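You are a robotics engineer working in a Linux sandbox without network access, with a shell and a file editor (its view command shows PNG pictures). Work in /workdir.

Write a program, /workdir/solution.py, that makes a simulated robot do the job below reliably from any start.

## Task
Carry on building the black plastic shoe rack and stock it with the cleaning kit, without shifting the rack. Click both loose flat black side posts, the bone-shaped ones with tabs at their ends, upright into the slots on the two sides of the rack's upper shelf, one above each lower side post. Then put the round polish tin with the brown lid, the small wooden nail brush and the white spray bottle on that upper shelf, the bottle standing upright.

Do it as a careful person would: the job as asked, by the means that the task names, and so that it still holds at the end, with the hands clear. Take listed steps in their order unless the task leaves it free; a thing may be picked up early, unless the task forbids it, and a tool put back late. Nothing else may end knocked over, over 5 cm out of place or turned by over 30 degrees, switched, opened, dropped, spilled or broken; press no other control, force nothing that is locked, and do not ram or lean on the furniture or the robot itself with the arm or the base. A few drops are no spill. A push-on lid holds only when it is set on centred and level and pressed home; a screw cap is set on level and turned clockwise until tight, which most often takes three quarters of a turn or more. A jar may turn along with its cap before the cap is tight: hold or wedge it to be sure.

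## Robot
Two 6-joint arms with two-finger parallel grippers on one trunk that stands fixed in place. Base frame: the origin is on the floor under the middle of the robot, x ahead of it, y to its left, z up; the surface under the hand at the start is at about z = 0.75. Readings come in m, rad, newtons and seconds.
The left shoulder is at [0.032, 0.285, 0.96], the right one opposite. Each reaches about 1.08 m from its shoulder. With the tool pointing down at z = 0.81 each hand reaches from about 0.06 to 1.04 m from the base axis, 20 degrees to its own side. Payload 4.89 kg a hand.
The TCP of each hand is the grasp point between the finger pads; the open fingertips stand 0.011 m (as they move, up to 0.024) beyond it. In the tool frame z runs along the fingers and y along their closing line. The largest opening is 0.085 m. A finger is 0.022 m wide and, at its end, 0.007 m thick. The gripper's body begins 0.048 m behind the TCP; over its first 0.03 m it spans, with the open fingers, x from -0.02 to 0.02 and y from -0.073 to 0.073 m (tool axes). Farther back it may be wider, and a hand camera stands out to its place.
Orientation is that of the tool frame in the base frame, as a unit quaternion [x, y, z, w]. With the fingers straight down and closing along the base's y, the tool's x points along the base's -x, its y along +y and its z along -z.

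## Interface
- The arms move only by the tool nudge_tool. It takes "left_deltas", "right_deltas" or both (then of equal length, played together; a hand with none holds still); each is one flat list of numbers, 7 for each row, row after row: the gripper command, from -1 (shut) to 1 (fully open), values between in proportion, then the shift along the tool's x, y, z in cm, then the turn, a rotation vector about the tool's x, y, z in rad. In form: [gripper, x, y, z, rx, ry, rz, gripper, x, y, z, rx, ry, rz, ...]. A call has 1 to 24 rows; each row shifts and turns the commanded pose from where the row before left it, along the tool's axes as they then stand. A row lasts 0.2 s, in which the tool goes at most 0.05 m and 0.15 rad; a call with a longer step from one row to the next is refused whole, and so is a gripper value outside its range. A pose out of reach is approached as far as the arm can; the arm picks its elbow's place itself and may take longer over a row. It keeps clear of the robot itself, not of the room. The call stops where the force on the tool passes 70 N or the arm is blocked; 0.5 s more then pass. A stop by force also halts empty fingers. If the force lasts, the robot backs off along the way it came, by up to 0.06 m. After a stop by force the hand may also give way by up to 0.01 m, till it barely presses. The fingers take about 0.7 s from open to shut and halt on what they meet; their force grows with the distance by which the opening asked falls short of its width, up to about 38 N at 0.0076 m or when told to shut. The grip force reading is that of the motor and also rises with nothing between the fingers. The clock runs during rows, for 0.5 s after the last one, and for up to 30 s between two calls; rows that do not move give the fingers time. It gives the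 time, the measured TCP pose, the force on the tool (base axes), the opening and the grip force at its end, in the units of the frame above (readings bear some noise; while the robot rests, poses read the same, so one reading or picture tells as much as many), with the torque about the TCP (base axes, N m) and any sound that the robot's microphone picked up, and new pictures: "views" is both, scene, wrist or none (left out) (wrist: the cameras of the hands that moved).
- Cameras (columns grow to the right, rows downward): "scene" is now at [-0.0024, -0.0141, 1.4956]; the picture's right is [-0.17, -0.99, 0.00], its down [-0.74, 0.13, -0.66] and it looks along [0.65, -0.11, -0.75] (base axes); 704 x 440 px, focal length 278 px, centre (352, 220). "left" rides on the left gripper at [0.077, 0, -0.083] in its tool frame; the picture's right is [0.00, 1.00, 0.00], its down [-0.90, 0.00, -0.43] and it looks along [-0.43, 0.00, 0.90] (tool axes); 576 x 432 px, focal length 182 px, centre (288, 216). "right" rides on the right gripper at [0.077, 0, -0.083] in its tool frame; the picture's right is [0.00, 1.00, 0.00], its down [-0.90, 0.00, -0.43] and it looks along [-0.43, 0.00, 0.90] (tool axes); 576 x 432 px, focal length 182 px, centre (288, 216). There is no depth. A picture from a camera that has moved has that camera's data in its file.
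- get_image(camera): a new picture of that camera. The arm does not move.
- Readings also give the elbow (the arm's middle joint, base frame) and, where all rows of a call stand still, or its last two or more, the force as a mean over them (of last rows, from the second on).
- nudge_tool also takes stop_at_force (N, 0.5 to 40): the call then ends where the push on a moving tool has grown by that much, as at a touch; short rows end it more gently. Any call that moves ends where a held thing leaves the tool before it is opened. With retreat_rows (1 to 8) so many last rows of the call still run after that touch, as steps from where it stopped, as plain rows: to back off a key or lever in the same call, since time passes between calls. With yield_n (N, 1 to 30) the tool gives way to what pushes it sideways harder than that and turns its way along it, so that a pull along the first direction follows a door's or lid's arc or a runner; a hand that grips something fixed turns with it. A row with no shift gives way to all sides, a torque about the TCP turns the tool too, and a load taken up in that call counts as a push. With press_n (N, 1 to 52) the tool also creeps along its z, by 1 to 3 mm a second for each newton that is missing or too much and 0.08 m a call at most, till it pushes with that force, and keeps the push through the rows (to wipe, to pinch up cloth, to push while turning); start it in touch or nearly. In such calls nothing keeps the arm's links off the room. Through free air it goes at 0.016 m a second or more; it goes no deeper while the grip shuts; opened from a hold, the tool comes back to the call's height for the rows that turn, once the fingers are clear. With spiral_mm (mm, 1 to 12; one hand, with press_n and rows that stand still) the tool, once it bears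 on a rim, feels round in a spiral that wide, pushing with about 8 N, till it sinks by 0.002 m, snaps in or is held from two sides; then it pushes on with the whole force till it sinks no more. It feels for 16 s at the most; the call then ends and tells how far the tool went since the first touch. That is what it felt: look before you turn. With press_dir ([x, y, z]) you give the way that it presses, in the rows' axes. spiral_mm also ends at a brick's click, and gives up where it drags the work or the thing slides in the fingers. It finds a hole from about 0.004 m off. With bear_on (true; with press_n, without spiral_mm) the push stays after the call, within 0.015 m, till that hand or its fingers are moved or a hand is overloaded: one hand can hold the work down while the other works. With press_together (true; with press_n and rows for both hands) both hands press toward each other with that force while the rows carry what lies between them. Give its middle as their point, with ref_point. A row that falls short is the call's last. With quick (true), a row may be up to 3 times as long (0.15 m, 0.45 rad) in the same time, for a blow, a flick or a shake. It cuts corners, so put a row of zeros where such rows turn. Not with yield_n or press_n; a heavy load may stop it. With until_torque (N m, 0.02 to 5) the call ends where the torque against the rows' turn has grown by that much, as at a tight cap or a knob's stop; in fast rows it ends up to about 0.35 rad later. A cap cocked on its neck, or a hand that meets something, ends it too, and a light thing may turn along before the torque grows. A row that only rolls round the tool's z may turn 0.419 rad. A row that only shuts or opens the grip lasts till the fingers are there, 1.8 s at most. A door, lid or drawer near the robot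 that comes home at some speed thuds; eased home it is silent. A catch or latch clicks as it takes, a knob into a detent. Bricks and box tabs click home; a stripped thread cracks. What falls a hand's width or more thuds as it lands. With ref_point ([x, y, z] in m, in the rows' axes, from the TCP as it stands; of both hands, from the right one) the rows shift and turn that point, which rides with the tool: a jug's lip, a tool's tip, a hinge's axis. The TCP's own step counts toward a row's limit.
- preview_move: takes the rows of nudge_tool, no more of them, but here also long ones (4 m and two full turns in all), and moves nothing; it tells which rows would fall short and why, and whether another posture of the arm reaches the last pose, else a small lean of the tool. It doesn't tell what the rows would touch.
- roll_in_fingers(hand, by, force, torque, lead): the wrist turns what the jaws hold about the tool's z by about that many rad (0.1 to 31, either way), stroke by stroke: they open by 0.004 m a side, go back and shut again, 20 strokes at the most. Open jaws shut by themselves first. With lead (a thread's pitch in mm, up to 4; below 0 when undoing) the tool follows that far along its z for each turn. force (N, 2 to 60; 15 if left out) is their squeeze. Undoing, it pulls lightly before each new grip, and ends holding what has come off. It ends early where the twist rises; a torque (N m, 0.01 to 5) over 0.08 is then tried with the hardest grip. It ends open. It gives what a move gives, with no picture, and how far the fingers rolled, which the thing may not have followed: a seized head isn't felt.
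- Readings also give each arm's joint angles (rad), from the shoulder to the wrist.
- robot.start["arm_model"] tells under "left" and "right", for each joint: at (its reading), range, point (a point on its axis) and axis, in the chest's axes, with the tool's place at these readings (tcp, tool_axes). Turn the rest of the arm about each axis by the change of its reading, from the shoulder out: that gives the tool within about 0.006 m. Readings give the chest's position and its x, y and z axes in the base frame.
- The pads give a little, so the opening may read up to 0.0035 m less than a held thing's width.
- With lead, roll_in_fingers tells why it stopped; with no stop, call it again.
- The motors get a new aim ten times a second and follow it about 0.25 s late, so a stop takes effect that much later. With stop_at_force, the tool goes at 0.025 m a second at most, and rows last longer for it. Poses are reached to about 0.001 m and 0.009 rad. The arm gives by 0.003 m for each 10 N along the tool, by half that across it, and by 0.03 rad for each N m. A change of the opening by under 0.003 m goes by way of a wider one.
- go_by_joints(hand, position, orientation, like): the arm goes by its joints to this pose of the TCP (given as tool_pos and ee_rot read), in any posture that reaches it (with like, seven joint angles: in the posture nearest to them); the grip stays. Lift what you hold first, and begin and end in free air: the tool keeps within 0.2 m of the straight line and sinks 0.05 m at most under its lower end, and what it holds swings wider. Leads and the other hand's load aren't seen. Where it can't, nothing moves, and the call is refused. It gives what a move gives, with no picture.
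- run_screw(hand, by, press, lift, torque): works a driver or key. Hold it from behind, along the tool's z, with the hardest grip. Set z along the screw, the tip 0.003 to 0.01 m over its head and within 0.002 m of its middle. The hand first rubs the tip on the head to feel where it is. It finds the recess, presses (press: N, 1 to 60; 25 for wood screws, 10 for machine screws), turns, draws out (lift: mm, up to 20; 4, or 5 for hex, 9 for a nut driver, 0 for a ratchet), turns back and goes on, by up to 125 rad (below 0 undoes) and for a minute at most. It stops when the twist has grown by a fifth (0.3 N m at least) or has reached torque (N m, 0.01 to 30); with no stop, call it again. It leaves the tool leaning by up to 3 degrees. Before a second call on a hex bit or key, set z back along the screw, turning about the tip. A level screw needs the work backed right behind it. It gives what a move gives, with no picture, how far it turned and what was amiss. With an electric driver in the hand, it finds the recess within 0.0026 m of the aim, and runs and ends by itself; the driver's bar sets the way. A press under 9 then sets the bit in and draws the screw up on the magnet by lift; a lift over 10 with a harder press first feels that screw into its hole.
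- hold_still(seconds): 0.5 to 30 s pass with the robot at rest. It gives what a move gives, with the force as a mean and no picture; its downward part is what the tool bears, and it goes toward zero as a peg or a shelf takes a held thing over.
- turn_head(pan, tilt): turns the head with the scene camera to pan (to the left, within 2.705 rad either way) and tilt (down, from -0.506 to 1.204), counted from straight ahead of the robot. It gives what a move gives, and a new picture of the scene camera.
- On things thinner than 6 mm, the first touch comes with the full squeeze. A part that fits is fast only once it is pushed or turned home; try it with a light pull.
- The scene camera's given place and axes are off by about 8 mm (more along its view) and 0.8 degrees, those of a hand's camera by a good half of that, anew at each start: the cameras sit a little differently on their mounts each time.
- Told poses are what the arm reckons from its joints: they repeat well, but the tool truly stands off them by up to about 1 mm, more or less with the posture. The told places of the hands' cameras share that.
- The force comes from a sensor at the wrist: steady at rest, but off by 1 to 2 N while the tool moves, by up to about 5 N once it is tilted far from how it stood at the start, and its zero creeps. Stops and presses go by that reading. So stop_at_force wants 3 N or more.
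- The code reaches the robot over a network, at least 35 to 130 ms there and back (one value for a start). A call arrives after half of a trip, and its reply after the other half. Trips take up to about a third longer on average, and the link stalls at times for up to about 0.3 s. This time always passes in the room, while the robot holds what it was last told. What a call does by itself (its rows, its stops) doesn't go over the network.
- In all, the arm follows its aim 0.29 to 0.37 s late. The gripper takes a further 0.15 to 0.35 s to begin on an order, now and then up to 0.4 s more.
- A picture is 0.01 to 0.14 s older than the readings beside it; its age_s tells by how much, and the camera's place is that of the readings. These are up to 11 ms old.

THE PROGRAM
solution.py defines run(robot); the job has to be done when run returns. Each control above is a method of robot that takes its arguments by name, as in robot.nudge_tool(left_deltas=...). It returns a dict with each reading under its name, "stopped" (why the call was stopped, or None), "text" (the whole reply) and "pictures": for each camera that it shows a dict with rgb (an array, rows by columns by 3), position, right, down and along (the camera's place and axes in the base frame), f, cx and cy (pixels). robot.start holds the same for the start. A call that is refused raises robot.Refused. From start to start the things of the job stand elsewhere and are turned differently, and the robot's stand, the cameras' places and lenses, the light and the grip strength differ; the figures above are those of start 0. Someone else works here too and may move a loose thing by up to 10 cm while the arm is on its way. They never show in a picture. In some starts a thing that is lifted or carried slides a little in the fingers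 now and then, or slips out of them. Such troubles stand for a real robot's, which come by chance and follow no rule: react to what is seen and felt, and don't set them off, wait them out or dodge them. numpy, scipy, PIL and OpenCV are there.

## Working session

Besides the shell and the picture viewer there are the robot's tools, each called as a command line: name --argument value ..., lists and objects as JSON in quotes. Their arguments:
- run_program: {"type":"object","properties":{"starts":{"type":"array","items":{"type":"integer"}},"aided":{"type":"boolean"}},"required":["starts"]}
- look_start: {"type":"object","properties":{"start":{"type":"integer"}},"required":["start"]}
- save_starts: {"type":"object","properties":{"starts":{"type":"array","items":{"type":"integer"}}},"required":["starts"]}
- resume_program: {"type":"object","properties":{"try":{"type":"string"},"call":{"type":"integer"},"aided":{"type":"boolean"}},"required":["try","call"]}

Start 0 reads:
time_s: 0.0
left_tool_pos: [0.5288, 0.1866, 1.1955]
left_ee_rot: [0.0, 1.0, 0.0, 0.0]
left_contact_force: [0.0, 0.0, 0.0]
left_wrist_torque: [0.0, 0.0, 0.0]
left_opening: 0.0852
left_gripper_force: 0.1
left_joint angles: [0.202, 0.042, 0.0, 1.395, 1.436, 1.571, 0.202]
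left_elbow: [0.0761, 0.4101, 1.3849]
right_tool_pos: [0.4956, -0.2622, 1.226]
right_ee_rot: [0.0, 1.0, 0.0, 0.0]
right_contact_force: [0.0, 0.0, 0.0]
right_wrist_torque: [0.0, 0.0, 0.0]
right_opening: 0.0852
right_gripper_force: 0.1
right_joint angles: [0.054, -0.093, 0.0, 1.445, 1.353, 1.571, 0.054]
right_elbow: [0.0201, -0.4149, 1.3831]
chest position: [-0.0002, -0.0002, 0.9599]
chest axes: [[1.0, -0.0002, 0.0], [0.0002, 1.0, 0.0], [0.0, 0.0, 1.0]]
head pan, tilt: [-0.168, 0.855]
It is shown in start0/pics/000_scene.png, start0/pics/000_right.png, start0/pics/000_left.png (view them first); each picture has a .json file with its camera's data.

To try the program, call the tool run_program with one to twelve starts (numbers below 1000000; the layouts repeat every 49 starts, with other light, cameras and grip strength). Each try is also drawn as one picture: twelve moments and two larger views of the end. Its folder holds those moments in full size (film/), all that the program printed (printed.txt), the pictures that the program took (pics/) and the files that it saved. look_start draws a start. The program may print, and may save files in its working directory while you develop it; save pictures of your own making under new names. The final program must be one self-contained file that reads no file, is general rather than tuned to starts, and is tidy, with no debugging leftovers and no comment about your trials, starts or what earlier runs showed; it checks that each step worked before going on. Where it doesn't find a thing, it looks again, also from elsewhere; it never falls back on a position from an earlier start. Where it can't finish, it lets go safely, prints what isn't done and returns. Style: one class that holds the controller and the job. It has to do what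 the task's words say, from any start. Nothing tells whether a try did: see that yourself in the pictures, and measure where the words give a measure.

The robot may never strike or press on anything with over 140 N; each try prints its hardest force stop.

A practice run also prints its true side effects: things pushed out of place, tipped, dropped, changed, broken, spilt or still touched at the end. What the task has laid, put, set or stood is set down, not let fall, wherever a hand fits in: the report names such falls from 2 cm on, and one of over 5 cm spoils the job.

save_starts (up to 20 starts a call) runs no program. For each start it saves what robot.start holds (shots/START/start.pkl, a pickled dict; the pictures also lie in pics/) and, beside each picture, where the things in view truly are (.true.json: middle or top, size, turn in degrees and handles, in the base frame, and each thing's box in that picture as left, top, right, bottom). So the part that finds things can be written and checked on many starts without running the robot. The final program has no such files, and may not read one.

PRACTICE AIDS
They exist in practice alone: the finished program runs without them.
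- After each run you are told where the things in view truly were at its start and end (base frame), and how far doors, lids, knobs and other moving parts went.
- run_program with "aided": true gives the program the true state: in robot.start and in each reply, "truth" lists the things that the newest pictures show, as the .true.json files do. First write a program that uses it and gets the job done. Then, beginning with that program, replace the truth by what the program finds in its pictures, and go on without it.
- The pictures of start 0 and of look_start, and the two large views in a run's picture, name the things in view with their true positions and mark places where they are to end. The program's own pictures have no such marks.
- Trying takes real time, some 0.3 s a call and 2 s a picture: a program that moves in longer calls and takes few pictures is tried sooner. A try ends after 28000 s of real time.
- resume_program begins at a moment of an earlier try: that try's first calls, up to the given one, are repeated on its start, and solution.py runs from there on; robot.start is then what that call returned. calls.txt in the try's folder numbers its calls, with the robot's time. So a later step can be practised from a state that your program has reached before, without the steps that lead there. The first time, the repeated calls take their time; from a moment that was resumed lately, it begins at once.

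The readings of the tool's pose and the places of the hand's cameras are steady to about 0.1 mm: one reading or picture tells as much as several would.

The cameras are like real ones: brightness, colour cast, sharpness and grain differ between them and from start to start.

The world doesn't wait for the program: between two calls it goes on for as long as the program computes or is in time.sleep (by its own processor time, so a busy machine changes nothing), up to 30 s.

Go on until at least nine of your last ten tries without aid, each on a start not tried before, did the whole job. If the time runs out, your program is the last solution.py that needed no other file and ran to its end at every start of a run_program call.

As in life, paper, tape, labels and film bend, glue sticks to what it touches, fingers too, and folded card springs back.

```bash
cd /workdir && ls -laR . | head -50 && cat start0/pics/*.json; nproc; free -g; python3 -c "import numpy, scipy, cv2, PIL; print(numpy.__version__, scipy.__version__, cv2.__version__, PIL.__version__)"; python3 --version; pip list 2>/dev/null
```

```text
.:
total 16
drwxr-xr-x  4 agent agent 4096 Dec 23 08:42 .
drwxr-xr-x 22 root  root  4096 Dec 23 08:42 ..
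drwxr-xr-x  2 agent agent 4096 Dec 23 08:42 pics
drwxr-xr-x  3 agent agent 4096 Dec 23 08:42 start0

./pics:
total 8
drwxr-xr-x 2 agent agent 4096 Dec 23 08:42 .
drwxr-xr-x 4 agent agent 4096 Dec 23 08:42 ..

./start0:
total 12
drwxr-xr-x 3 agent agent 4096 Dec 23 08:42 .
drwxr-xr-x 4 agent agent 4096 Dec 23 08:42 ..
drwxr-xr-x 2 agent agent 4096 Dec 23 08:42 pics

./start0/pics:
total 1180
drwxr-xr-x 2 agent agent   4096 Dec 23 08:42 .
drwxr-xr-x 3 agent agent   4096 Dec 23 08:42 ..
-rw-r--r-- 1 agent agent    197 Jan  1  1970 000_left.json
-rw-r--r-- 1 agent agent 321937 Jan  1  1970 000_left.png
-rw-r--r-- 1 agent agent    193 Jan  1  1970 000_right.json
-rw-r--r-- 1 agent agent 363029 Jan  1  1970 000_right.png
-rw-r--r-- 1 agent agent    200 Jan  1  1970 000_scene.json
-rw-r--r-- 1 agent agent 495653 Jan  1  1970 000_scene.png
{"position": [0.4517, 0.1867, 1.2787], "right": [0.0008, 1.0, -0.0009], "down": [0.9028, -0.0003, 0.4301], "along": [0.4301, -0.0012, -0.9028], "f": 182.5, "cx": 288.0, "cy": 216.0, "age_s": 0.047}{"position": [0.4183, -0.2628, 1.309], "right": [0.0006, 1.0, -0.0011], "down": [0.9028, -0.0001, 0.43], "along": [0.43, -0.0013, -0.9028], "f": 182.5, "cx": 288.0, "cy": 216.0, "age_s": 0.044}{"position": [-0.0024, -0.0141, 1.4956], "right": [-0.1674, -0.9859, 0.0], "down": [-0.744, 0.1263, -0.6561], "along": [0.6468, -0.1098, -0.7547], "f": 278.1, "cx": 352.0, "cy": 220.0, "age_s": 0.038}2
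               total        used        free      shared  buff/cache   available
Mem:               3           0           3           0           0           3
Swap:              0           0           0
2.3.5 1.16.1 4.12.0 12.3.0
Python 3.13.15
```

View /workdir/start0/pics/000_scene.png

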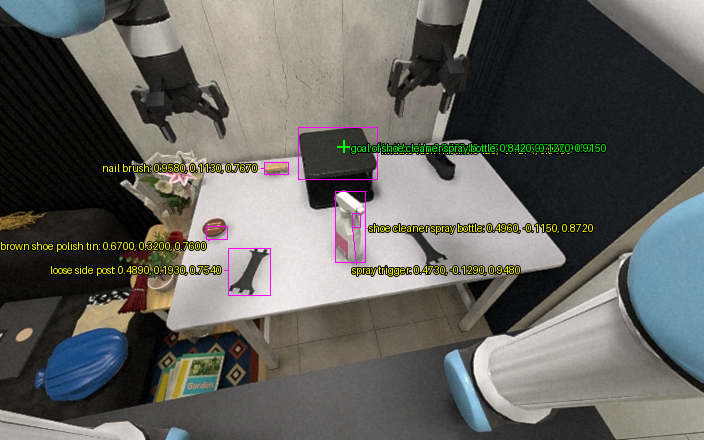

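View /workdir/start0/pics/000_right.png

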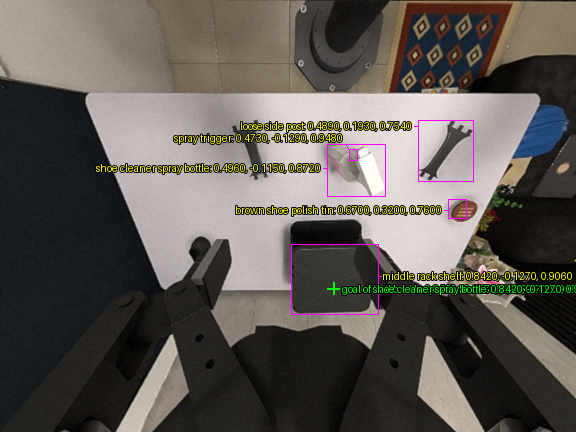

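View /workdir/start0/pics/000_left.png

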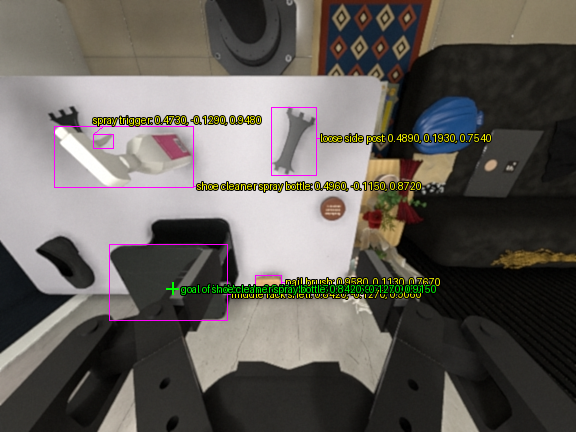

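save_starts --starts '[0,1,2,3,4,5,6,7,8,9,10,11,12,13,14,15,16,17,18,19]'

```text
shots/0: start.pkl, pics/000_scene.true.json, pics/000_right.true.json, pics/000_left.true.json
shots/1: start.pkl, pics/000_scene.true.json, pics/000_right.true.json, pics/000_left.true.json
shots/2: start.pkl, pics/000_scene.true.json, pics/000_right.true.json, pics/000_left.true.json
shots/3: start.pkl, pics/000_scene.true.json, pics/000_right.true.json, pics/000_left.true.json
shots/4: start.pkl, pics/000_scene.true.json, pics/000_right.true.json, pics/000_left.true.json
shots/5: start.pkl, pics/000_scene.true.json, pics/000_right.true.json, pics/000_left.true.json
shots/6: start.pkl, pics/000_scene.true.json, pics/000_right.true.json, pics/000_left.true.json
shots/7: start.pkl, pics/000_scene.true.json, pics/000_right.true.json, pics/000_left.true.json
shots/8: start.pkl, pics/000_scene.true.json, pics/000_right.true.json, pics/000_left.true.json
shots/9: start.pkl, pics/000_scene.true.json, pics/000_right.true.json, pics/000_left.true.json
shots/10: start.pkl, pics/000_scene.true.json, pics/000_right.true.json, pics/000_left.true.json
shots/11: start.pkl, pics/000_scene.true.json, pics/000_right.true.json, pics/000_left.true.json
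shots/12: start.pkl, pics/000_scene.true.json, pics/000_right.true.json, pics/000_left.true.json
shots/13: start.pkl, pics/000_scene.true.json, pics/000_right.true.json, pics/000_left.true.json
shots/14: start.pkl, pics/000_scene.true.json, pics/000_right.true.json, pics/000_left.true.json
shots/15: start.pkl, pics/000_scene.true.json, pics/000_right.true.json, pics/000_left.true.json
shots/16: start.pkl, pics/000_scene.true.json, pics/000_right.true.json, pics/000_left.true.json
shots/17: start.pkl, pics/000_scene.true.json, pics/000_right.true.json, pics/000_left.true.json
shots/18: start.pkl, pics/000_scene.true.json, pics/000_right.true.json, pics/000_left.true.json
shots/19: start.pkl, pics/000_scene.true.json, pics/000_right.true.json, pics/000_left.true.json
```

```bash
cd /workdir && ls -R shots/0; cat shots/0/pics/*.true.json; python3 -c "
import pickle
d=pickle.load(open('shots/0/start.pkl','rb'))
for k,v in d.items():
    if k=='pictures':
        for c,p in v.items(): print(c,{a:(b if a!='rgb' else b.shape) for a,b in p.items()})
    else: print(k,':',v)
"
```

```text
shots/0:
pics
start.pkl

shots/0/pics:
000_left.json
000_left.png
000_left.true.json
000_right.json
000_right.png
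000_right.true.json
000_scene.json
000_scene.png
000_scene.true.json
{"time_s": 0.0, "things": [{"name": "middle rack shelf", "centre": [0.842, -0.127, 0.906], "size": [0.252, 0.262, 0.017], "yaw": -88.0, "tilt": 0, "foot_top_z": [0.898, 0.915], "box": [109, 244, 227, 320]}, {"name": "brown shoe polish tin", "centre": [0.67, 0.32, 0.76], "size": [0.072, 0.072, 0.02], "yaw": -90.0, "tilt": 0, "foot_top_z": [0.75, 0.77]}, {"name": "middle rack shelf", "top": [0.842, -0.127, 0.915], "size": [0.21, 0.23], "yaw": -88.0}, {"name": "nail brush", "centre": [0.958, 0.113, 0.767], "size": [0.095, 0.036, 0.034], "yaw": -87.0, "tilt": 0, "foot_top_z": [0.75, 0.784], "box": [255, 275, 281, 288]}, {"name": "shoe cleaner spray bottle", "centre": [0.496, -0.115, 0.872], "size": [0.099, 0.05, 0.245], "yaw": 30.0, "tilt": 0, "foot_top_z": [0.75, 0.995], "box": [54, 126, 193, 187]}, {"name": "spray trigger", "centre": [0.473, -0.129, 0.948], "handles": [[0.468, -0.132, 0.938]], "moves": "turns", "axis": [0.51, -0.86, 0.0], "pivot": [0.478, -0.126, 0.972], "now": -0.0, "shut_open": [0.0, 20.0], "box": [93, 134, 113, 148]}, {"name": "loose side post", "centre": [0.489, 0.193, 0.754], "size": [0.008, 0.077, 0.159], "yaw": -80.0, "tilt": 90, "foot_top_z": [0.75, 0.757], "box": [271, 107, 316, 175]}]}{"time_s": 0.0, "things": [{"name": "middle rack shelf", "centre": [0.842, -0.127, 0.906], "size": [0.252, 0.262, 0.017], "yaw": -88.0, "tilt": 0, "foot_top_z": [0.898, 0.915], "box": [291, 244, 378, 314]}, {"name": "brown shoe polish tin", "centre": [0.67, 0.32, 0.76], "size": [0.072, 0.072, 0.02], "yaw": -90.0, "tilt": 0, "foot_top_z": [0.75, 0.77], "box": [448, 199, 466, 218]}, {"name": "middle rack shelf", "top": [0.842, -0.127, 0.915], "size": [0.21, 0.23], "yaw": -88.0}, {"name": "nail brush",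 "centre": [0.958, 0.113, 0.767], "size": [0.095, 0.036, 0.034], "yaw": -87.0, "tilt": 0, "foot_top_z": [0.75, 0.784]}, {"name": "shoe cleaner spray bottle", "centre": [0.496, -0.115, 0.872], "size": [0.099, 0.05, 0.245], "yaw": 30.0, "tilt": 0, "foot_top_z": [0.75, 0.995], "box": [327, 144, 385, 196]}, {"name": "spray trigger", "centre": [0.473, -0.129, 0.948], "handles": [[0.468, -0.132, 0.938]], "moves": "turns", "axis": [0.51, -0.86, 0.0], "pivot": [0.478, -0.126, 0.972], "now": -0.0, "shut_open": [0.0, 20.0], "box": [349, 149, 357, 160]}, {"name": "loose side post", "centre": [0.489, 0.193, 0.754], "size": [0.008, 0.077, 0.159], "yaw": -80.0, "tilt": 90, "foot_top_z": [0.75, 0.757], "box": [418, 120, 473, 181]}]}{"time_s": 0.0, "things": [{"name": "middle rack shelf", "centre": [0.842, -0.127, 0.906], "size": [0.252, 0.262, 0.017], "yaw": -88.0, "tilt": 0, "foot_top_z": [0.898, 0.915], "box": [298, 127, 377, 179]}, {"name": "brown shoe polish tin", "centre": [0.67, 0.32, 0.76], "size": [0.072, 0.072, 0.02], "yaw": -90.0, "tilt": 0, "foot_top_z": [0.75, 0.77], "box": [206, 226, 227, 239]}, {"name": "middle rack shelf", "top": [0.842, -0.127, 0.915], "size": [0.21, 0.23], "yaw": -88.0}, {"name": "nail brush", "centre": [0.958, 0.113, 0.767], "size": [0.095, 0.036, 0.034], "yaw": -87.0, "tilt": 0, "foot_top_z": [0.75, 0.784], "box": [264, 162, 288, 174]}, {"name": "shoe cleaner spray bottle", "centre": [0.496, -0.115, 0.872], "size": [0.099, 0.05, 0.245], "yaw": 30.0, "tilt": 0, "foot_top_z": [0.75, 0.995], "box": [335, 191, 365, 262]}, {"name": "spray trigger", "centre": [0.473, -0.129, 0.948], "handles": [[0.468, -0.132, 0.938]], "moves": "turns", "axis": [0.51, -0.86, 0.0], "pivot": [0.478, -0.126, 0.972], "now": -0.0, "shut_open": [0.0, 20.0], "box": [352, 213, 360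, 227]}, {"name": "loose side post", "centre": [0.489, 0.193, 0.754], "size": [0.008, 0.077, 0.159], "yaw": -80.0, "tilt": 90, "foot_top_z": [0.75, 0.757], "box": [228, 248, 270, 295]}]}stopped : None
text : time_s: 0.0
left_tool_pos: [0.5288, 0.1866, 1.1955]
left_ee_rot: [0.0, 1.0, 0.0, 0.0]
left_contact_force: [0.0, 0.0, 0.0]
left_wrist_torque: [0.0, 0.0, 0.0]
left_opening: 0.0852
left_gripper_force: 0.1
left_joint angles: [0.202, 0.042, 0.0, 1.395, 1.436, 1.571, 0.202]
left_elbow: [0.0761, 0.4101, 1.3849]
right_tool_pos: [0.4956, -0.2622, 1.226]
right_ee_rot: [0.0, 1.0, 0.0, 0.0]
right_contact_force: [0.0, 0.0, 0.0]
right_wrist_torque: [0.0, 0.0, 0.0]
right_opening: 0.0852
right_gripper_force: 0.1
right_joint angles: [0.054, -0.093, 0.0, 1.445, 1.353, 1.571, 0.054]
right_elbow: [0.0201, -0.4149, 1.3831]
chest position: [-0.0002, -0.0002, 0.9599]
chest axes: [[1.0, -0.0002, 0.0], [0.0002, 1.0, 0.0], [0.0, 0.0, 1.0]]
head pan, tilt: [-0.168, 0.855]
time_s : 0.0
left_tool_pos : [0.5288, 0.1866, 1.1955]
left_ee_rot : [0.0, 1.0, 0.0, 0.0]
left_contact_force : [0.0, 0.0, 0.0]
left_wrist_torque : [0.0, 0.0, 0.0]
left_opening : 0.0852
left_gripper_force : 0.1
left_joint angles : [0.202, 0.042, 0.0, 1.395, 1.436, 1.571, 0.202]
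left_elbow : [0.0761, 0.4101, 1.3849]
right_tool_pos : [0.4956, -0.2622, 1.226]
right_ee_rot : [0.0, 1.0, 0.0, 0.0]
right_contact_force : [0.0, 0.0, 0.0]
right_wrist_torque : [0.0, 0.0, 0.0]
right_opening : 0.0852
right_gripper_force : 0.1
right_joint angles : [0.054, -0.093, 0.0, 1.445, 1.353, 1.571, 0.054]
right_elbow : [0.0201, -0.4149, 1.3831]
chest position : [-0.0002, -0.0002, 0.9599]
chest axes : [[1.0, -0.0002, 0.0], [0.0002, 1.0, 0.0], [0.0, 0.0, 1.0]]
head pan, tilt : [-0.168, 0.855]
scene {'position': array([-0.0024, -0.0141,  1.4956]), 'right': array([-0.1674, -0.9859,  0.    ]), 'down': array([-0.744 ,  0.1263, -0.6561]), 'along': array([ 0.6468, -0.1098, -0.7547]), 'f': 278.1, 'cx': 352.0, 'cy': 220.0, 'age_s': 0.038, 'rgb': (440, 704, 3)}
right {'position': array([ 0.4183, -0.2628,  1.309 ]), 'right': array([ 6.0e-04,  1.0e+00, -1.1e-03]), 'down': array([ 9.028e-01, -1.000e-04,  4.300e-01]), 'along': array([ 0.43  , -0.0013, -0.9028]), 'f': 182.5, 'cx': 288.0, 'cy': 216.0, 'age_s': 0.044, 'rgb': (432, 576, 3)}
left {'position': array([0.4517, 0.1867, 1.2787]), 'right': array([ 8.e-04,  1.e+00, -9.e-04]), 'down': array([ 9.028e-01, -3.000e-04,  4.301e-01]), 'along': array([ 0.4301, -0.0012, -0.9028]), 'f': 182.5, 'cx': 288.0, 'cy': 216.0, 'age_s': 0.047, 'rgb': (432, 576, 3)}
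arm_model : {'left': {'at': [0.20298, 0.04119, 0.0, 1.39434, 1.43571, 1.57062, 0.20281], 'range': [[-2.96706, 2.96706], [-1.65806, 1.95477], [0.0, 0.0], [0.03491, 2.86234], [-1.15192, 4.76475], [-2.96706, 2.96706], [-3.05433, 3.05433]], 'point': [[0.06, 0.42, 0.0], [0.0322, 0.2848, 0.0], [0.0322, 0.2848, 0.0], [0.0757, 0.4096, 0.4246], [0.4562, 0.3314, 0.4775], [0.4306, 0.207, 0.4775], [0.5285, 0.1868, 0.3776]], 'axis': [[0.0, 0.0, -1.0], [0.2015, 0.9795, 0.0], [0.0, 0.0, 0.0], [0.2015, 0.9795, 0.0], [-0.2015, -0.9795, 0.0], [0.9795, -0.2015, 0.0002], [-0.0002, 0.0002, 1.0]], 'slides': [False, False, False, False, False, False, False], 'tcp': [0.5286, 0.1868, 0.2355], 'tool_axes': [[-1.0, 0.0001, -0.0002], [0.0001, 1.0, -0.0002], [0.0002, -0.0002, -1.0]]}, 'right': {'at': [0.05445, -0.09233, 0.0, 1.44513, 1.35298, 1.57097, 0.05463], 'range': [[-2.96706, 2.96706], [-1.65806, 1.95477], [0.0, 0.0], [0.03491, 2.86234], [-1.15192, 4.76475], [-2.96706, 2.96706], [-3.05433, 3.05433]], 'point': [[0.06, -0.42, 0.0], [0.0525, -0.2822, 0.0], [0.0525, -0.2822, 0.0], [0.0205, -0.4151, 0.4232], [0.4026, -0.3943, 0.508], [0.3957, -0.2675, 0.508], [0.4956, -0.262, 0.408]], 'axis': [[0.0, 0.0, 1.0], [-0.0545, 0.9985, 0.0], [0.0, 0.0, 0.0], [-0.0545, 0.9985, 0.0], [0.0545, -0.9985, 0.0], [-0.9985, -0.0545, -0.0004], [0.0004, -0.0001, -1.0]], 'slides': [False, False, False, False, False, False, False], 'tcp': [0.4956, -0.2621, 0.266], 'tool_axes': [[-1.0, 0.0, -0.0004], [0.0, 1.0, -0.0001], [0.0004, -0.0001, -1.0]]}}
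```

save_starts --starts '[20,21,22,23,24,25,26,27,28,29,30,31,32,33,34,35,36,37,38,39]'

```text
shots/20: start.pkl, pics/000_scene.true.json, pics/000_right.true.json, pics/000_left.true.json
shots/21: start.pkl, pics/000_scene.true.json, pics/000_right.true.json, pics/000_left.true.json
shots/22: start.pkl, pics/000_scene.true.json, pics/000_right.true.json, pics/000_left.true.json
shots/23: start.pkl, pics/000_scene.true.json, pics/000_right.true.json, pics/000_left.true.json
shots/24: start.pkl, pics/000_scene.true.json, pics/000_right.true.json, pics/000_left.true.json
shots/25: start.pkl, pics/000_scene.true.json, pics/000_right.true.json, pics/000_left.true.json
shots/26: start.pkl, pics/000_scene.true.json, pics/000_right.true.json, pics/000_left.true.json
shots/27: start.pkl, pics/000_scene.true.json, pics/000_right.true.json, pics/000_left.true.json
shots/28: start.pkl, pics/000_scene.true.json, pics/000_right.true.json, pics/000_left.true.json
shots/29: start.pkl, pics/000_scene.true.json, pics/000_right.true.json, pics/000_left.true.json
shots/30: start.pkl, pics/000_scene.true.json, pics/000_right.true.json, pics/000_left.true.json
shots/31: start.pkl, pics/000_scene.true.json, pics/000_right.true.json, pics/000_left.true.json
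shots/32: start.pkl, pics/000_scene.true.json, pics/000_right.true.json, pics/000_left.true.json
shots/33: start.pkl, pics/000_scene.true.json, pics/000_right.true.json, pics/000_left.true.json
shots/34: start.pkl, pics/000_scene.true.json, pics/000_right.true.json, pics/000_left.true.json
shots/35: start.pkl, pics/000_scene.true.json, pics/000_right.true.json, pics/000_left.true.json
shots/36: start.pkl, pics/000_scene.true.json, pics/000_right.true.json, pics/000_left.true.json
shots/37: start.pkl, pics/000_scene.true.json, pics/000_right.true.json, pics/000_left.true.json
shots/38: start.pkl, pics/000_scene.true.json, pics/000_right.true.json, pics/000_left.true.json
shots/39: start.pkl, pics/000_scene.true.json, pics/000_right.true.json, pics/000_left.true.json
```

save_starts --starts '[40,41,42,43,44,45,46,47,48]'

```text
shots/40: start.pkl, pics/000_scene.true.json, pics/000_right.true.json, pics/000_left.true.json
shots/41: start.pkl, pics/000_scene.true.json, pics/000_right.true.json, pics/000_left.true.json
shots/42: start.pkl, pics/000_scene.true.json, pics/000_right.true.json, pics/000_left.true.json
shots/43: start.pkl, pics/000_scene.true.json, pics/000_right.true.json, pics/000_left.true.json
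shots/44: start.pkl, pics/000_scene.true.json, pics/000_right.true.json, pics/000_left.true.json
shots/45: start.pkl, pics/000_scene.true.json, pics/000_right.true.json, pics/000_left.true.json
shots/46: start.pkl, pics/000_scene.true.json, pics/000_right.true.json, pics/000_left.true.json
shots/47: start.pkl, pics/000_scene.true.json, pics/000_right.true.json, pics/000_left.true.json
shots/48: start.pkl, pics/000_scene.true.json, pics/000_right.true.json, pics/000_left.true.json
```

```bash
cd /workdir && mkdir -p dev && cat > dev/summ.py <<'E'
import json,pickle,glob
for s in range(49):
    d=pickle.load(open(f'shots/{s}/start.pkl','rb'))
    seen={}
    for c in ['scene','left','right']:
        for t in json.load(open(f'shots/{s}/pics/000_{c}.true.json'))['things']:
            if 'centre' in t: seen[(t['name'],tuple(t['centre']))]=t
    print(s,'L',d['left_tool_pos'],'R',d['right_tool_pos'],'head',d['head pan, tilt'],'chest',d['chest position'], 'f',d['pictures']['scene']['f'],d['pictures']['left']['f'])
    for k,t in sorted(seen.items()):
        if t['name']=='spray trigger': continue
        print('    ',t['name'],t['centre'],t.get('size'),t.get('yaw'),t.get('tilt'),t.get('foot_top_z'))
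E
python3 dev/summ.py | head -200
```

```text
0 L [0.5288, 0.1866, 1.1955] R [0.4956, -0.2622, 1.226] head [-0.168, 0.855] chest [-0.0002, -0.0002, 0.9599] f 278.1 182.5
     brown shoe polish tin [0.67, 0.32, 0.76] [0.072, 0.072, 0.02] -90.0 0 [0.75, 0.77]
     loose side post [0.489, 0.193, 0.754] [0.008, 0.077, 0.159] -80.0 90 [0.75, 0.757]
     middle rack shelf [0.842, -0.127, 0.906] [0.252, 0.262, 0.017] -88.0 0 [0.898, 0.915]
     nail brush [0.958, 0.113, 0.767] [0.095, 0.036, 0.034] -87.0 0 [0.75, 0.784]
     shoe cleaner spray bottle [0.496, -0.115, 0.872] [0.099, 0.05, 0.245] 30.0 0 [0.75, 0.995]
1 L [0.5088, 0.2354, 1.2219] R [0.5377, -0.1576, 1.1717] head [0.047, 0.862] chest [-0.0, -0.0, 0.9599] f 345.1 182.5
     brown shoe polish tin [0.67, 0.37, 0.76] [0.072, 0.072, 0.02] -90.0 0 [0.75, 0.77]
     lower side post [0.791, -0.2, 0.832] [0.008, 0.077, 0.159] -88.0 0 [0.752, 0.912]
     middle rack shelf [0.842, -0.077, 0.906] [0.252, 0.262, 0.017] -88.0 0 [0.898, 0.915]
     nail brush [0.93, 0.25, 0.767] [0.095, 0.036, 0.034] -147.0 0 [0.75, 0.784]
     shoe cleaner spray bottle [0.483, 0.018, 0.872] [0.099, 0.05, 0.245] 45.0 0 [0.75, 0.995]
2 L [0.4318, 0.1955, 1.2437] R [0.4351, -0.1893, 1.2348] head [0.194, 0.838] chest [0.0001, -0.0001, 0.9599] f 286.0 182.5
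     brown shoe polish tin [0.67, 0.37, 0.76] [0.072, 0.072, 0.02] -90.0 0 [0.75, 0.77]
     middle rack shelf [0.842, -0.077, 0.906] [0.252, 0.262, 0.017] -88.0 0 [0.898, 0.915]
     nail brush [0.806, 0.195, 0.767] [0.095, 0.036, 0.034] 144.0 0 [0.75, 0.784]
     shoe cleaner spray bottle [0.571, -0.092, 0.872] [0.099, 0.05, 0.245] 27.0 0 [0.75, 0.995]
3 L [0.5199, 0.2097, 1.188] R [0.3616, -0.1404, 1.2011] head [-0.106, 0.756] chest [0.0001, 0.0, 0.9602] f 302.2 182.5
     brown shoe polish tin [0.67, 0.37, 0.76] [0.072, 0.072, 0.02] -90.0 0 [0.75, 0.77]
     loose side post [0.489, 0.243, 0.754] [0.008, 0.077, 0.159] -80.0 90 [0.75, 0.757]
     middle rack shelf [0.842, -0.077, 0.906] [0.252, 0.262, 0.017] -88.0 0 [0.898, 0.915]
     nail brush [0.971, 0.129, 0.767] [0.095, 0.036, 0.034] -70.0 0 [0.75, 0.784]
     shoe cleaner spray bottle [0.391, -0.203, 0.872] [0.099, 0.05, 0.245] -6.0 0 [0.75, 0.995]
4 L [0.458, 0.1225, 1.2032] R [0.5162, -0.2188, 1.1925] head [0.138, 0.81] chest [0.0001, -0.0, 0.96] f 363.3 182.5
     brown shoe polish tin [0.67, 0.32, 0.76] [0.072, 0.072, 0.02] -90.0 0 [0.75, 0.77]
     middle rack shelf [0.842, -0.127, 0.906] [0.252, 0.262, 0.017] -88.0 0 [0.898, 0.915]
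     nail brush [0.842, 0.313, 0.767] [0.095, 0.036, 0.034] 33.0 0 [0.75, 0.784]
     shoe cleaner spray bottle [0.58, -0.182, 0.872] [0.099, 0.05, 0.245] -37.0 0 [0.75, 0.995]
5 L [0.4189, 0.2221, 1.2644] R [0.4511, -0.1449, 1.1957] head [0.07, 0.693] chest [-0.0001, -0.0001, 0.96] f 326.2 182.5
     brown shoe polish tin [0.62, 0.37, 0.76] [0.072, 0.072, 0.02] -90.0 0 [0.75, 0.77]
     middle rack shelf [0.792, -0.077, 0.906] [0.252, 0.262, 0.017] -88.0 0 [0.898, 0.915]
     nail brush [0.721, 0.361, 0.767] [0.095, 0.036, 0.034] -67.0 0 [0.75, 0.784]
     shoe cleaner spray bottle [0.56, -0.1, 0.872] [0.099, 0.05, 0.245] -74.0 0 [0.75, 0.995]
6 L [0.486, 0.2785, 1.2561] R [0.5099, -0.233, 1.2122] head [0.028, 0.686] chest [-0.0, -0.0, 0.96] f 339.5 182.5
     brown shoe polish tin [0.67, 0.37, 0.76] [0.072, 0.072, 0.02] -90.0 0 [0.75, 0.77]
     middle rack shelf [0.842, -0.077, 0.906] [0.252, 0.262, 0.017] -88.0 0 [0.898, 0.915]
     nail brush [0.745, 0.254, 0.767] [0.095, 0.036, 0.034] -9.0 0 [0.75, 0.784]
     shoe cleaner spray bottle [0.541, -0.009, 0.872] [0.099, 0.05, 0.245] 76.0 0 [0.75, 0.995]
7 L [0.3605, 0.1434, 1.2718] R [0.5215, -0.2061, 1.2086] head [-0.138, 0.592] chest [0.0002, -0.0, 0.9599] f 282.2 182.5
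     brown shoe polish tin [0.72, 0.37, 0.76] [0.072, 0.072, 0.02] -90.0 0 [0.75, 0.77]
     middle rack shelf [0.892, -0.077, 0.906] [0.252, 0.262, 0.017] -88.0 0 [0.898, 0.915]
     nail brush [0.719, 0.201, 0.767] [0.095, 0.036, 0.034] -41.0 0 [0.75, 0.784]
     shoe cleaner spray bottle [0.566, -0.101, 0.872] [0.099, 0.05, 0.245] -97.0 0 [0.75, 0.995]
8 L [0.4441, 0.1666, 1.2353] R [0.5125, -0.2274, 1.1894] head [-0.096, 0.778] chest [0.0, 0.0001, 0.9599] f 349.4 182.5
     brown shoe polish tin [0.62, 0.37, 0.76] [0.072, 0.072, 0.02] -90.0 0 [0.75, 0.77]
     lower side post [0.741, -0.2, 0.832] [0.008, 0.077, 0.159] -88.0 0 [0.752, 0.912]
     middle rack shelf [0.792, -0.077, 0.906] [0.252, 0.262, 0.017] -88.0 0 [0.898, 0.915]
     nail brush [0.656, 0.201, 0.767] [0.095, 0.036, 0.034] 87.0 0 [0.75, 0.784]
     shoe cleaner spray bottle [0.521, -0.062, 0.872] [0.099, 0.05, 0.245] -110.0 0 [0.75, 0.995]
9 L [0.5736, 0.2859, 1.1805] R [0.3773, -0.0897, 1.2238] head [-0.131, 0.75] chest [-0.0, 0.0001, 0.96] f 296.0 182.5
     brown polish lid [0.67, 0.42, 0.769] [0.078, 0.076, 0.009] -90.0 0 [0.764, 0.773]
     brown shoe polish tin [0.67, 0.42, 0.76] [0.072, 0.072, 0.02] -90.0 0 [0.75, 0.77]
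     loose side post [0.489, 0.293, 0.754] [0.008, 0.077, 0.159] -80.0 90 [0.75, 0.757]
     lower side post [0.784, 0.092, 0.832] [0.008, 0.077, 0.159] -88.0 0 [0.752, 0.911]
     middle rack shelf [0.842, -0.027, 0.906] [0.252, 0.262, 0.017] -88.0 0 [0.898, 0.915]
     nail brush [1.007, 0.365, 0.767] [0.095, 0.036, 0.034] 175.0 0 [0.75, 0.784]
     shoe cleaner spray bottle [0.426, 0.114, 0.872] [0.099, 0.05, 0.245] -140.0 0 [0.75, 0.995]
10 L [0.4187, 0.2216, 1.2533] R [0.4501, -0.1491, 1.2283] head [0.082, 0.857] chest [0.0, -0.0002, 0.9601] f 360.5 182.5
     brown shoe polish tin [0.67, 0.37, 0.76] [0.072, 0.072, 0.02] -90.0 0 [0.75, 0.77]
     middle rack shelf [0.842, -0.077, 0.906] [0.252, 0.262, 0.017] -88.0 0 [0.898, 0.915]
     nail brush [0.804, 0.121, 0.767] [0.095, 0.036, 0.034] -94.0 0 [0.75, 0.784]
     shoe cleaner spray bottle [0.371, -0.001, 0.872] [0.099, 0.05, 0.245] -70.0 0 [0.75, 0.995]
11 L [0.5087, 0.2356, 1.2247] R [0.5028, -0.2477, 1.2061] head [0.019, 0.688] chest [-0.0001, -0.0001, 0.9601] f 354.0 182.5
     brown shoe polish tin [0.62, 0.37, 0.76] [0.072, 0.072, 0.02] -90.0 0 [0.75, 0.77]
     lower side post [0.741, -0.2, 0.832] [0.008, 0.077, 0.159] -88.0 0 [0.752, 0.912]
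     middle rack shelf [0.792, -0.077, 0.906] [0.252, 0.262, 0.017] -88.0 0 [0.898, 0.915]
     nail brush [0.846, 0.253, 0.767] [0.095, 0.036, 0.034] -75.0 0 [0.75, 0.784]
     shoe cleaner spray bottle [0.518, 0.018, 0.872] [0.099, 0.05, 0.245] -130.0 0 [0.75, 0.995]
12 L [0.4378, 0.1825, 1.2493] R [0.4398, -0.1761, 1.2426] head [0.302, 0.894] chest [0.0001, 0.0, 0.9598] f 297.5 182.5
     brown shoe polish tin [0.62, 0.42, 0.76] [0.072, 0.072, 0.02] -90.0 0 [0.75, 0.77]
     middle rack shelf [0.792, -0.027, 0.906] [0.252, 0.262, 0.017] -88.0 0 [0.898, 0.915]
     nail brush [0.642, 0.242, 0.767] [0.095, 0.036, 0.034] -21.0 0 [0.75, 0.784]
     shoe cleaner spray bottle [0.451, -0.146, 0.872] [0.099, 0.05, 0.245] 158.0 0 [0.75, 0.995]
13 L [0.5135, 0.2245, 1.2162] R [0.4273, -0.2056, 1.2379] head [-0.124, 0.639] chest [-0.0001, 0.0001, 0.96] f 360.1 182.5
     brown shoe polish tin [0.72, 0.32, 0.76] [0.072, 0.072, 0.02] -90.0 0 [0.75, 0.77]
     middle rack shelf [0.892, -0.127, 0.906] [0.252, 0.262, 0.017] -88.0 0 [0.898, 0.915]
     nail brush [0.732, 0.218, 0.767] [0.095, 0.036, 0.034] -176.0 0 [0.75, 0.784]
     shoe cleaner spray bottle [0.724, 0.062, 0.872] [0.099, 0.05, 0.245] -154.0 0 [0.75, 0.995]
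14 L [0.4355, 0.1856, 1.2299] R [0.5055, -0.242, 1.1669] head [0.0, 0.723] chest [0.0, 0.0, 0.9601] f 322.7 182.5
     brown shoe polish tin [0.67, 0.37, 0.76] [0.072, 0.072, 0.02] -90.0 0 [0.75, 0.77]
     loose side post [0.487, -0.315, 0.754] [0.008, 0.077, 0.159] 110.0 90 [0.75, 0.757]
     lower side post [0.791, -0.2, 0.832] [0.008, 0.077, 0.159] -88.0 0 [0.752, 0.912]
     middle rack shelf [0.842, -0.077, 0.906] [0.252, 0.262, 0.017] -88.0 0 [0.898, 0.915]
     nail brush [0.875, 0.179, 0.767] [0.095, 0.036, 0.034] -21.0 0 [0.75, 0.784]
     shoe cleaner spray bottle [0.543, 0.037, 0.872] [0.099, 0.05, 0.245] 74.0 0 [0.75, 0.995]
15 L [0.4325, 0.1946, 1.2553] R [0.5492, -0.2352, 1.1974] head [-0.188, 0.723] chest [-0.0001, -0.0, 0.9601] f 322.3 182.5
     brown shoe polish tin [0.67, 0.37, 0.76] [0.072, 0.072, 0.02] -90.0 0 [0.75, 0.77]
     lower side post [0.791, -0.2, 0.832] [0.008, 0.077, 0.159] -88.0 0 [0.752, 0.912]
     middle rack shelf [0.842, -0.077, 0.906] [0.252, 0.262, 0.017] -88.0 0 [0.898, 0.915]
     nail brush [0.816, 0.158, 0.767] [0.095, 0.036, 0.034] -163.0 0 [0.75, 0.784]
     shoe cleaner spray bottle [0.437, -0.07, 0.872] [0.099, 0.05, 0.245] 141.0 0 [0.75, 0.995]
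16 L [0.4438, 0.1682, 1.2214] R [0.49, -0.2722, 1.2167] head [-0.045, 0.862] chest [-0.0, 0.0, 0.9601] f 342.7 182.5
     brown shoe polish tin [0.72, 0.32, 0.76] [0.072, 0.072, 0.02] -90.0 0 [0.75, 0.77]
     middle rack shelf [0.892, -0.127, 0.906] [0.252, 0.262, 0.017] -88.0 0 [0.898, 0.915]
     nail brush [0.978, 0.253, 0.767] [0.095, 0.036, 0.034] 7.0 0 [0.75, 0.784]
     shoe cleaner spray bottle [0.437, -0.033, 0.872] [0.099, 0.05, 0.245] -112.0 0 [0.75, 0.995]
17 L [0.4462, 0.1597, 1.213] R [0.4879, -0.2756, 1.1845] head [0.072, 0.726] chest [-0.0001, 0.0001, 0.9602] f 336.8 182.5
     brown shoe polish tin [0.67, 0.32, 0.76] [0.072, 0.072, 0.02] -90.0 0 [0.75, 0.77]
     loose side post [0.487, -0.365, 0.754] [0.008, 0.077, 0.159] 110.0 90 [0.75, 0.757]
     middle rack shelf [0.842, -0.127, 0.906] [0.252, 0.262, 0.017] -88.0 0 [0.898, 0.915]
     nail brush [0.759, 0.336, 0.767] [0.095, 0.036, 0.034] 103.0 0 [0.75, 0.784]
     shoe cleaner spray bottle [0.434, -0.204, 0.872] [0.099, 0.05, 0.245] 135.0 0 [0.75, 0.995]
18 L [0.4479, 0.1563, 1.2296] R [0.5181, -0.2143, 1.1757] head [-0.204, 0.817] chest [-0.0, 0.0002, 0.9601] f 308.1 182.5
     brown shoe polish tin [0.62, 0.37, 0.76] [0.072, 0.072, 0.02] -90.0 0 [0.75, 0.77]
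     loose side post [0.437, -0.315, 0.754] [0.008, 0.077, 0.159] 110.0 90 [0.75, 0.757]
     lower side post [0.741, -0.2, 0.832] [0.008, 0.077, 0.159] -88.0 0 [0.752, 0.912]
     middle rack shelf [0.792, -0.077, 0.906] [0.252, 0.262, 0.017] -88.0 0 [0.898, 0.915]
     nail brush [0.765, 0.335, 0.767] [0.095, 0.036, 0.034] 98.0 0 [0.75, 0.784]
     shoe cleaner spray bottle [0.316, -0.069, 0.872] [0.099, 0.05, 0.245] -96.0 0 [0.75, 0.995]
19 L [0.4502, 0.1499, 1.2335] R [0.4901, -0.2716, 1.2382] head [0.038, 0.848] chest [-0.0001, -0.0001, 0.96] f 282.5 182.5
     brown shoe polish tin [0.72, 0.32, 0.76] [0.072, 0.072, 0.02] -90.0 0 [0.75, 0.77]
     middle rack shelf [0.892, -0.127, 0.906] [0.252, 0.262, 0.017] -88.0 0 [0.898, 0.915]
     nail brush [0.767, 0.159, 0.767] [0.095, 0.036, 0.034] -126.0 0 [0.75, 0.784]
     shoe cleaner spray bottle [0.438, -0.2, 0.872] [0.099, 0.05, 0.245] -162.0 0 [0.75, 0.995]
20 L [0.5195, 0.2106, 1.2127] R [0.5104, -0.2316, 1.1788] head [-0.04, 0.698] chest [-0.0001, 0.0001, 0.96] f 356.0 182.5
     brown shoe polish tin [0.72, 0.32, 0.76] [0.072, 0.072, 0.02] -90.0 0 [0.75, 0.77]
     loose side post [0.537, -0.365, 0.754] [0.008, 0.077, 0.159] 110.0 90 [0.75, 0.757]
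     middle rack shelf [0.892, -0.127, 0.906] [0.252, 0.262, 0.017] -88.0 0 [0.898, 0.915]
     nail brush [0.824, 0.282, 0.767] [0.095, 0.036, 0.034] 26.0 0 [0.75, 0.784]
     shoe cleaner spray bottle [0.62, -0.218, 0.872] [0.099, 0.05, 0.245] 174.0 0 [0.75, 0.995]
21 L [0.4843, 0.2822, 1.2463] R [0.441, -0.1735, 1.2377] head [-0.115, 0.661] chest [-0.0002, -0.0, 0.9601] f 289.8 182.5
     brown shoe polish tin [0.72, 0.42, 0.76] [0.072, 0.072, 0.02] -90.0 0 [0.75, 0.77]
     middle rack shelf [0.892, -0.027, 0.906] [0.252, 0.262, 0.017] -88.0 0 [0.898, 0.915]
     nail brush [0.712, 0.289, 0.767] [0.095, 0.036, 0.034] -158.0 0 [0.75, 0.784]
     shoe cleaner spray bottle [0.518, 0.154, 0.872] [0.099, 0.05, 0.245] 149.0 0 [0.75, 0.995]
22 L [0.4464, 0.1605, 1.2196] R [0.4901, -0.2722, 1.2222] head [-0.197, 0.78] chest [-0.0, 0.0, 0.9599] f 355.6 182.5
     brown shoe polish tin [0.67, 0.32, 0.76] [0.072, 0.072, 0.02] -90.0 0 [0.75, 0.77]
     middle rack shelf [0.842, -0.127, 0.906] [0.252, 0.262, 0.017] -88.0 0 [0.898, 0.915]
     nail brush [0.923, 0.196, 0.767] [0.095, 0.036, 0.034] 151.0 0 [0.75, 0.784]
     shoe cleaner spray bottle [0.469, 0.003, 0.872] [0.099, 0.05, 0.245] -87.0 0 [0.75, 0.995]
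23 L [0.4948, 0.2629, 1.2428] R [0.532, -0.1752, 1.1753] head [0.379, 0.967] chest [0.0, -0.0001, 0.96] f 266.2 182.5
     brown shoe polish tin [0.67, 0.42, 0.76] [0.072, 0.072, 0.02] -90.0 0 [0.75, 0.77]
     loose side post [0.487, -0.265, 0.754] [0.008, 0.077, 0.159] 110.0 90 [0.75, 0.757]
     lower side post [0.791, -0.15, 0.832] [0.008, 0.077, 0.159] -88.0 0 [0.752, 0.912]
     middle rack shelf [0.842, -0.027, 0.906] [0.252, 0.262, 0.017] -88.0 0 [0.898, 0.915]
     nail brush [0.946, 0.174, 0.767] [0.095, 0.036, 0.034] 50.0 0 [0.75, 0.784]
     shoe cleaner spray bottle [0.384, -0.039, 0.872] [0.099, 0.05, 0.245] -116.0 0 [0.75, 0.995]
24 L [0.3652, 0.1312, 1.2591] R [0.5685, -0.2287, 1.1701] head [-0.255, 0.761] chest [0.0001, 0.0001, 0.9599] f 268.8 182.5
     brown shoe polish tin [0.62, 0.37, 0.76] [0.072, 0.072, 0.02] -90.0 0 [0.75, 0.77]
     loose side post [0.437, -0.315, 0.754] [0.008, 0.077, 0.159] 110.0 90 [0.75, 0.757]
     lower side post [0.741, -0.2, 0.832] [0.008, 0.077, 0.159] -88.0 0 [0.752, 0.912]
     middle rack shelf [0.792, -0.077, 0.906] [0.252, 0.262, 0.017] -88.0 0 [0.898, 0.915]
     nail brush [0.617, 0.243, 0.767] [0.095, 0.036, 0.034] 103.0 0 [0.75, 0.784]
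     shoe cleaner spray bottle [0.558, 0.085, 0.872] [0.099, 0.05, 0.245] -138.0 0 [0.75, 0.995]
25 L [0.5115, 0.23, 1.2173] R [0.4527, -0.1404, 1.2396] head [0.042, 0.808] chest [-0.0001, -0.0, 0.96] f 288.5 182.5
     brown shoe polish tin [0.67, 0.42, 0.76] [0.072, 0.072, 0.02] -90.0 0 [0.75, 0.77]
     middle rack shelf [0.842, -0.027, 0.906] [0.252, 0.262, 0.017] -88.0 0 [0.898, 0.915]
     nail brush [0.656, 0.261, 0.767] [0.095, 0.036, 0.034] -134.0 0 [0.75, 0.784]
     shoe cleaner spray bottle [0.399, -0.125, 0.872] [0.099, 0.05, 0.245] 85.0 0 [0.75, 0.995]
26 L [0.4526, 0.1415, 1.228] R [0.4386, -0.1813, 1.2379] head [-0.021, 0.887] chest [-0.0001, 0.0001, 0.96] f 298.2 182.5
     brown shoe polish tin [0.67, 0.37, 0.76] [0.072, 0.072, 0.02] -90.0 0 [0.75, 0.77]
     middle rack shelf [0.842, -0.077, 0.906] [0.252, 0.262, 0.017] -88.0 0 [0.898, 0.915]
     nail brush [0.862, 0.152, 0.767] [0.095, 0.036, 0.034] -4.0 0 [0.75, 0.784]
     shoe cleaner spray bottle [0.487, -0.065, 0.872] [0.099, 0.05, 0.245] -153.0 0 [0.75, 0.995]
27 L [0.4473, 0.1574, 1.2324] R [0.4442, -0.1674, 1.2371] head [0.183, 0.745] chest [0.0001, 0.0001, 0.96] f 339.8 182.5
     brown shoe polish tin [0.62, 0.37, 0.76] [0.072, 0.072, 0.02] -90.0 0 [0.75, 0.77]
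     middle rack shelf [0.792, -0.077, 0.906] [0.252, 0.262, 0.017] -88.0 0 [0.898, 0.915]
     nail brush [0.678, 0.215, 0.767] [0.095, 0.036, 0.034] 128.0 0 [0.75, 0.784]
     shoe cleaner spray bottle [0.525, -0.129, 0.872] [0.099, 0.05, 0.245] 95.0 0 [0.75, 0.995]
28 L [0.4413, 0.1729, 1.2491] R [0.5038, -0.2461, 1.2193] head [0.061, 0.649] chest [-0.0001, 0.0, 0.96] f 356.5 182.5
     brown shoe polish tin [0.67, 0.37, 0.76] [0.072, 0.072, 0.02] -90.0 0 [0.75, 0.77]
     middle rack shelf [0.842, -0.077, 0.906] [0.252, 0.262, 0.017] -88.0 0 [0.898, 0.915]
     nail brush [0.95, 0.324, 0.767] [0.095, 0.036, 0.034] -63.0 0 [0.75, 0.784]
     shoe cleaner spray bottle [0.596, -0.088, 0.872] [0.099, 0.05, 0.245] 162.0 0 [0.75, 0.995]
29 L [0.4493, 0.1528, 1.2456] R [0.4356, -0.1883, 1.2469] head [-0.04, 0.895] chest [-0.0003, 0.0, 0.9599] f 270.0 182.5
     brown shoe polish tin [0.67, 0.32, 0.76] [0.072, 0.072, 0.02] -90.0 0 [0.75, 0.77]
     middle rack shelf [0.842, -0.127, 0.906] [0.252, 0.262, 0.017] -88.0 0 [0.898, 0.915]
     nail brush [0.889, 0.3, 0.767] [0.095, 0.036, 0.034] -55.0 0 [0.75, 0.784]
     shoe cleaner spray bottle [0.429, -0.145, 0.872] [0.099, 0.05, 0.245] 42.0 0 [0.75, 0.995]
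30 L [0.4363, 0.185, 1.2647] R [0.3623, -0.1389, 1.2608] head [-0.216, 0.649] chest [0.0, 0.0001, 0.9599] f 296.0 182.5
     brown shoe polish tin [0.67, 0.32, 0.76] [0.072, 0.072, 0.02] -90.0 0 [0.75, 0.77]
     middle rack shelf [0.842, -0.127, 0.906] [0.252, 0.262, 0.017] -88.0 0 [0.898, 0.915]
     nail brush [0.858, 0.15, 0.767] [0.095, 0.036, 0.034] -69.0 0 [0.75, 0.784]
     shoe cleaner spray bottle [0.584, -0.073, 0.872] [0.099, 0.05, 0.245] 109.0 0 [0.75, 0.995]
31 L [0.4998, 0.2538, 1.1846] R [0.4291, -0.2006, 1.2528] head [0.093, 0.668] chest [-0.0001, 0.0001, 0.96] f 278.0 182.5
     brown shoe polish tin [0.67, 0.37, 0.76] [0.072, 0.072, 0.02] -90.0 0 [0.75, 0.77]
     loose side post [0.489, 0.243, 0.754] [0.008, 0.077, 0.159] -80.0 90 [0.75, 0.757]
     middle rack shelf [0.842, -0.077, 0.906] [0.252, 0.262, 0.017] -88.0 0 [0.898, 0.915]
     nail brush [0.93, 0.194, 0.767] [0.095, 0.036, 0.034] -177.0 0 [0.75, 0.784]
     shoe cleaner spray bottle [0.536, -0.033, 0.872] [0.099, 0.05, 0.245] 130.0 0 [0.75, 0.995]
32 L [0.4588, 0.1198, 1.1951] R [0.5297, -0.3056, 1.2179] head [-0.19, 0.689] chest [-0.0001, 0.0, 0.9599] f 295.7 182.5
     brown shoe polish tin [0.67, 0.32, 0.76] [0.072, 0.072, 0.02] -90.0 0 [0.75, 0.77]
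     loose side post [0.489, 0.193, 0.754] [0.008, 0.077, 0.159] -80.0 90 [0.75, 0.757]
     middle rack shelf [0.842, -0.127, 0.906] [0.252, 0.262, 0.017] -88.0 0 [0.898, 0.915]
     nail brush [0.902, 0.132, 0.767] [0.095, 0.036, 0.034] 40.0 0 [0.75, 0.784]
     shoe cleaner spray bottle [0.437, -0.092, 0.872] [0.099, 0.05, 0.245] -180.0 0 [0.75, 0.995]
33 L [0.4279, 0.2035, 1.2687] R [0.4409, -0.1756, 1.2605] head [0.356, 0.801] chest [0.0, -0.0, 0.9601] f 291.4 182.5
     brown shoe polish tin [0.72, 0.42, 0.76] [0.072, 0.072, 0.02] -90.0 0 [0.75, 0.77]
     middle rack shelf [0.892, -0.027, 0.906] [0.252, 0.262, 0.017] -88.0 0 [0.898, 0.915]
     nail brush [0.775, 0.241, 0.767] [0.095, 0.036, 0.034] 62.0 0 [0.75, 0.784]
     shoe cleaner spray bottle [0.469, -0.071, 0.872] [0.099, 0.05, 0.245] -76.0 0 [0.75, 0.995]
34 L [0.4304, 0.1984, 1.2698] R [0.4876, -0.277, 1.1959] head [-0.166, 0.719] chest [-0.0, -0.0, 0.96] f 279.8 182.5
     brown shoe polish tin [0.72, 0.32, 0.76] [0.072, 0.072, 0.02] -90.0 0 [0.75, 0.77]
     middle rack shelf [0.892, -0.127, 0.906] [0.252, 0.262, 0.017] -88.0 0 [0.898, 0.915]
     nail brush [0.957, 0.102, 0.767] [0.095, 0.036, 0.034] 171.0 0 [0.75, 0.784]
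     shoe cleaner spray bottle [0.623, -0.068, 0.872] [0.099, 0.05, 0.245] -162.0 0 [0.75, 0.995]
35 L [0.4275, 0.2053, 1.2633] R [0.4992, -0.255, 1.1949] head [0.195, 0.873] chest [0.0001, 0.0, 0.9599] f 359.0 182.5
     brown shoe polish tin [0.62, 0.37, 0.76] [0.072, 0.072, 0.02] -90.0 0 [0.75, 0.77]
     lower side post [0.741, -0.2, 0.832] [0.008, 0.077, 0.159] -88.0 0 [0.752, 0.912]
     middle rack shelf [0.792, -0.077, 0.906] [0.252, 0.262, 0.017] -88.0 0 [0.898, 0.915]Exception ignored on flushing sys.stdout:
BrokenPipeError: [Errno 32] Broken pipe
```

```bash
cd /workdir && cat > dev/mont.py <<'E'
import sys,pickle,numpy as np,cv2
from PIL import Image
def mont(ims,cols):
    h,w=ims[0].shape[:2]
    rows=(len(ims)+cols-1)//cols
    M=np.zeros((rows*h,cols*w,3),np.uint8)
    for i,im in enumerate(ims): M[i//cols*h:i//cols*h+h,i%cols*w:i%cols*w+w]=im
    return M
if __name__=='__main__':
  for k in range(5):
    ims=[]
    for s in range(k*12,min(49,k*12+12)):
        d=pickle.load(open(f'shots/{s}/start.pkl','rb'))
        im=d['pictures']['scene']['rgb'][60:400,80:630].copy()
        cv2.putText(im,str(s),(5,25),0,0.9,(255,255,0),2)
        ims.append(im)
    Image.fromarray(mont(ims,3)).save(f'dev/m{k}.png')
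E
python3 dev/mont.py
```

```text
(no output)
```

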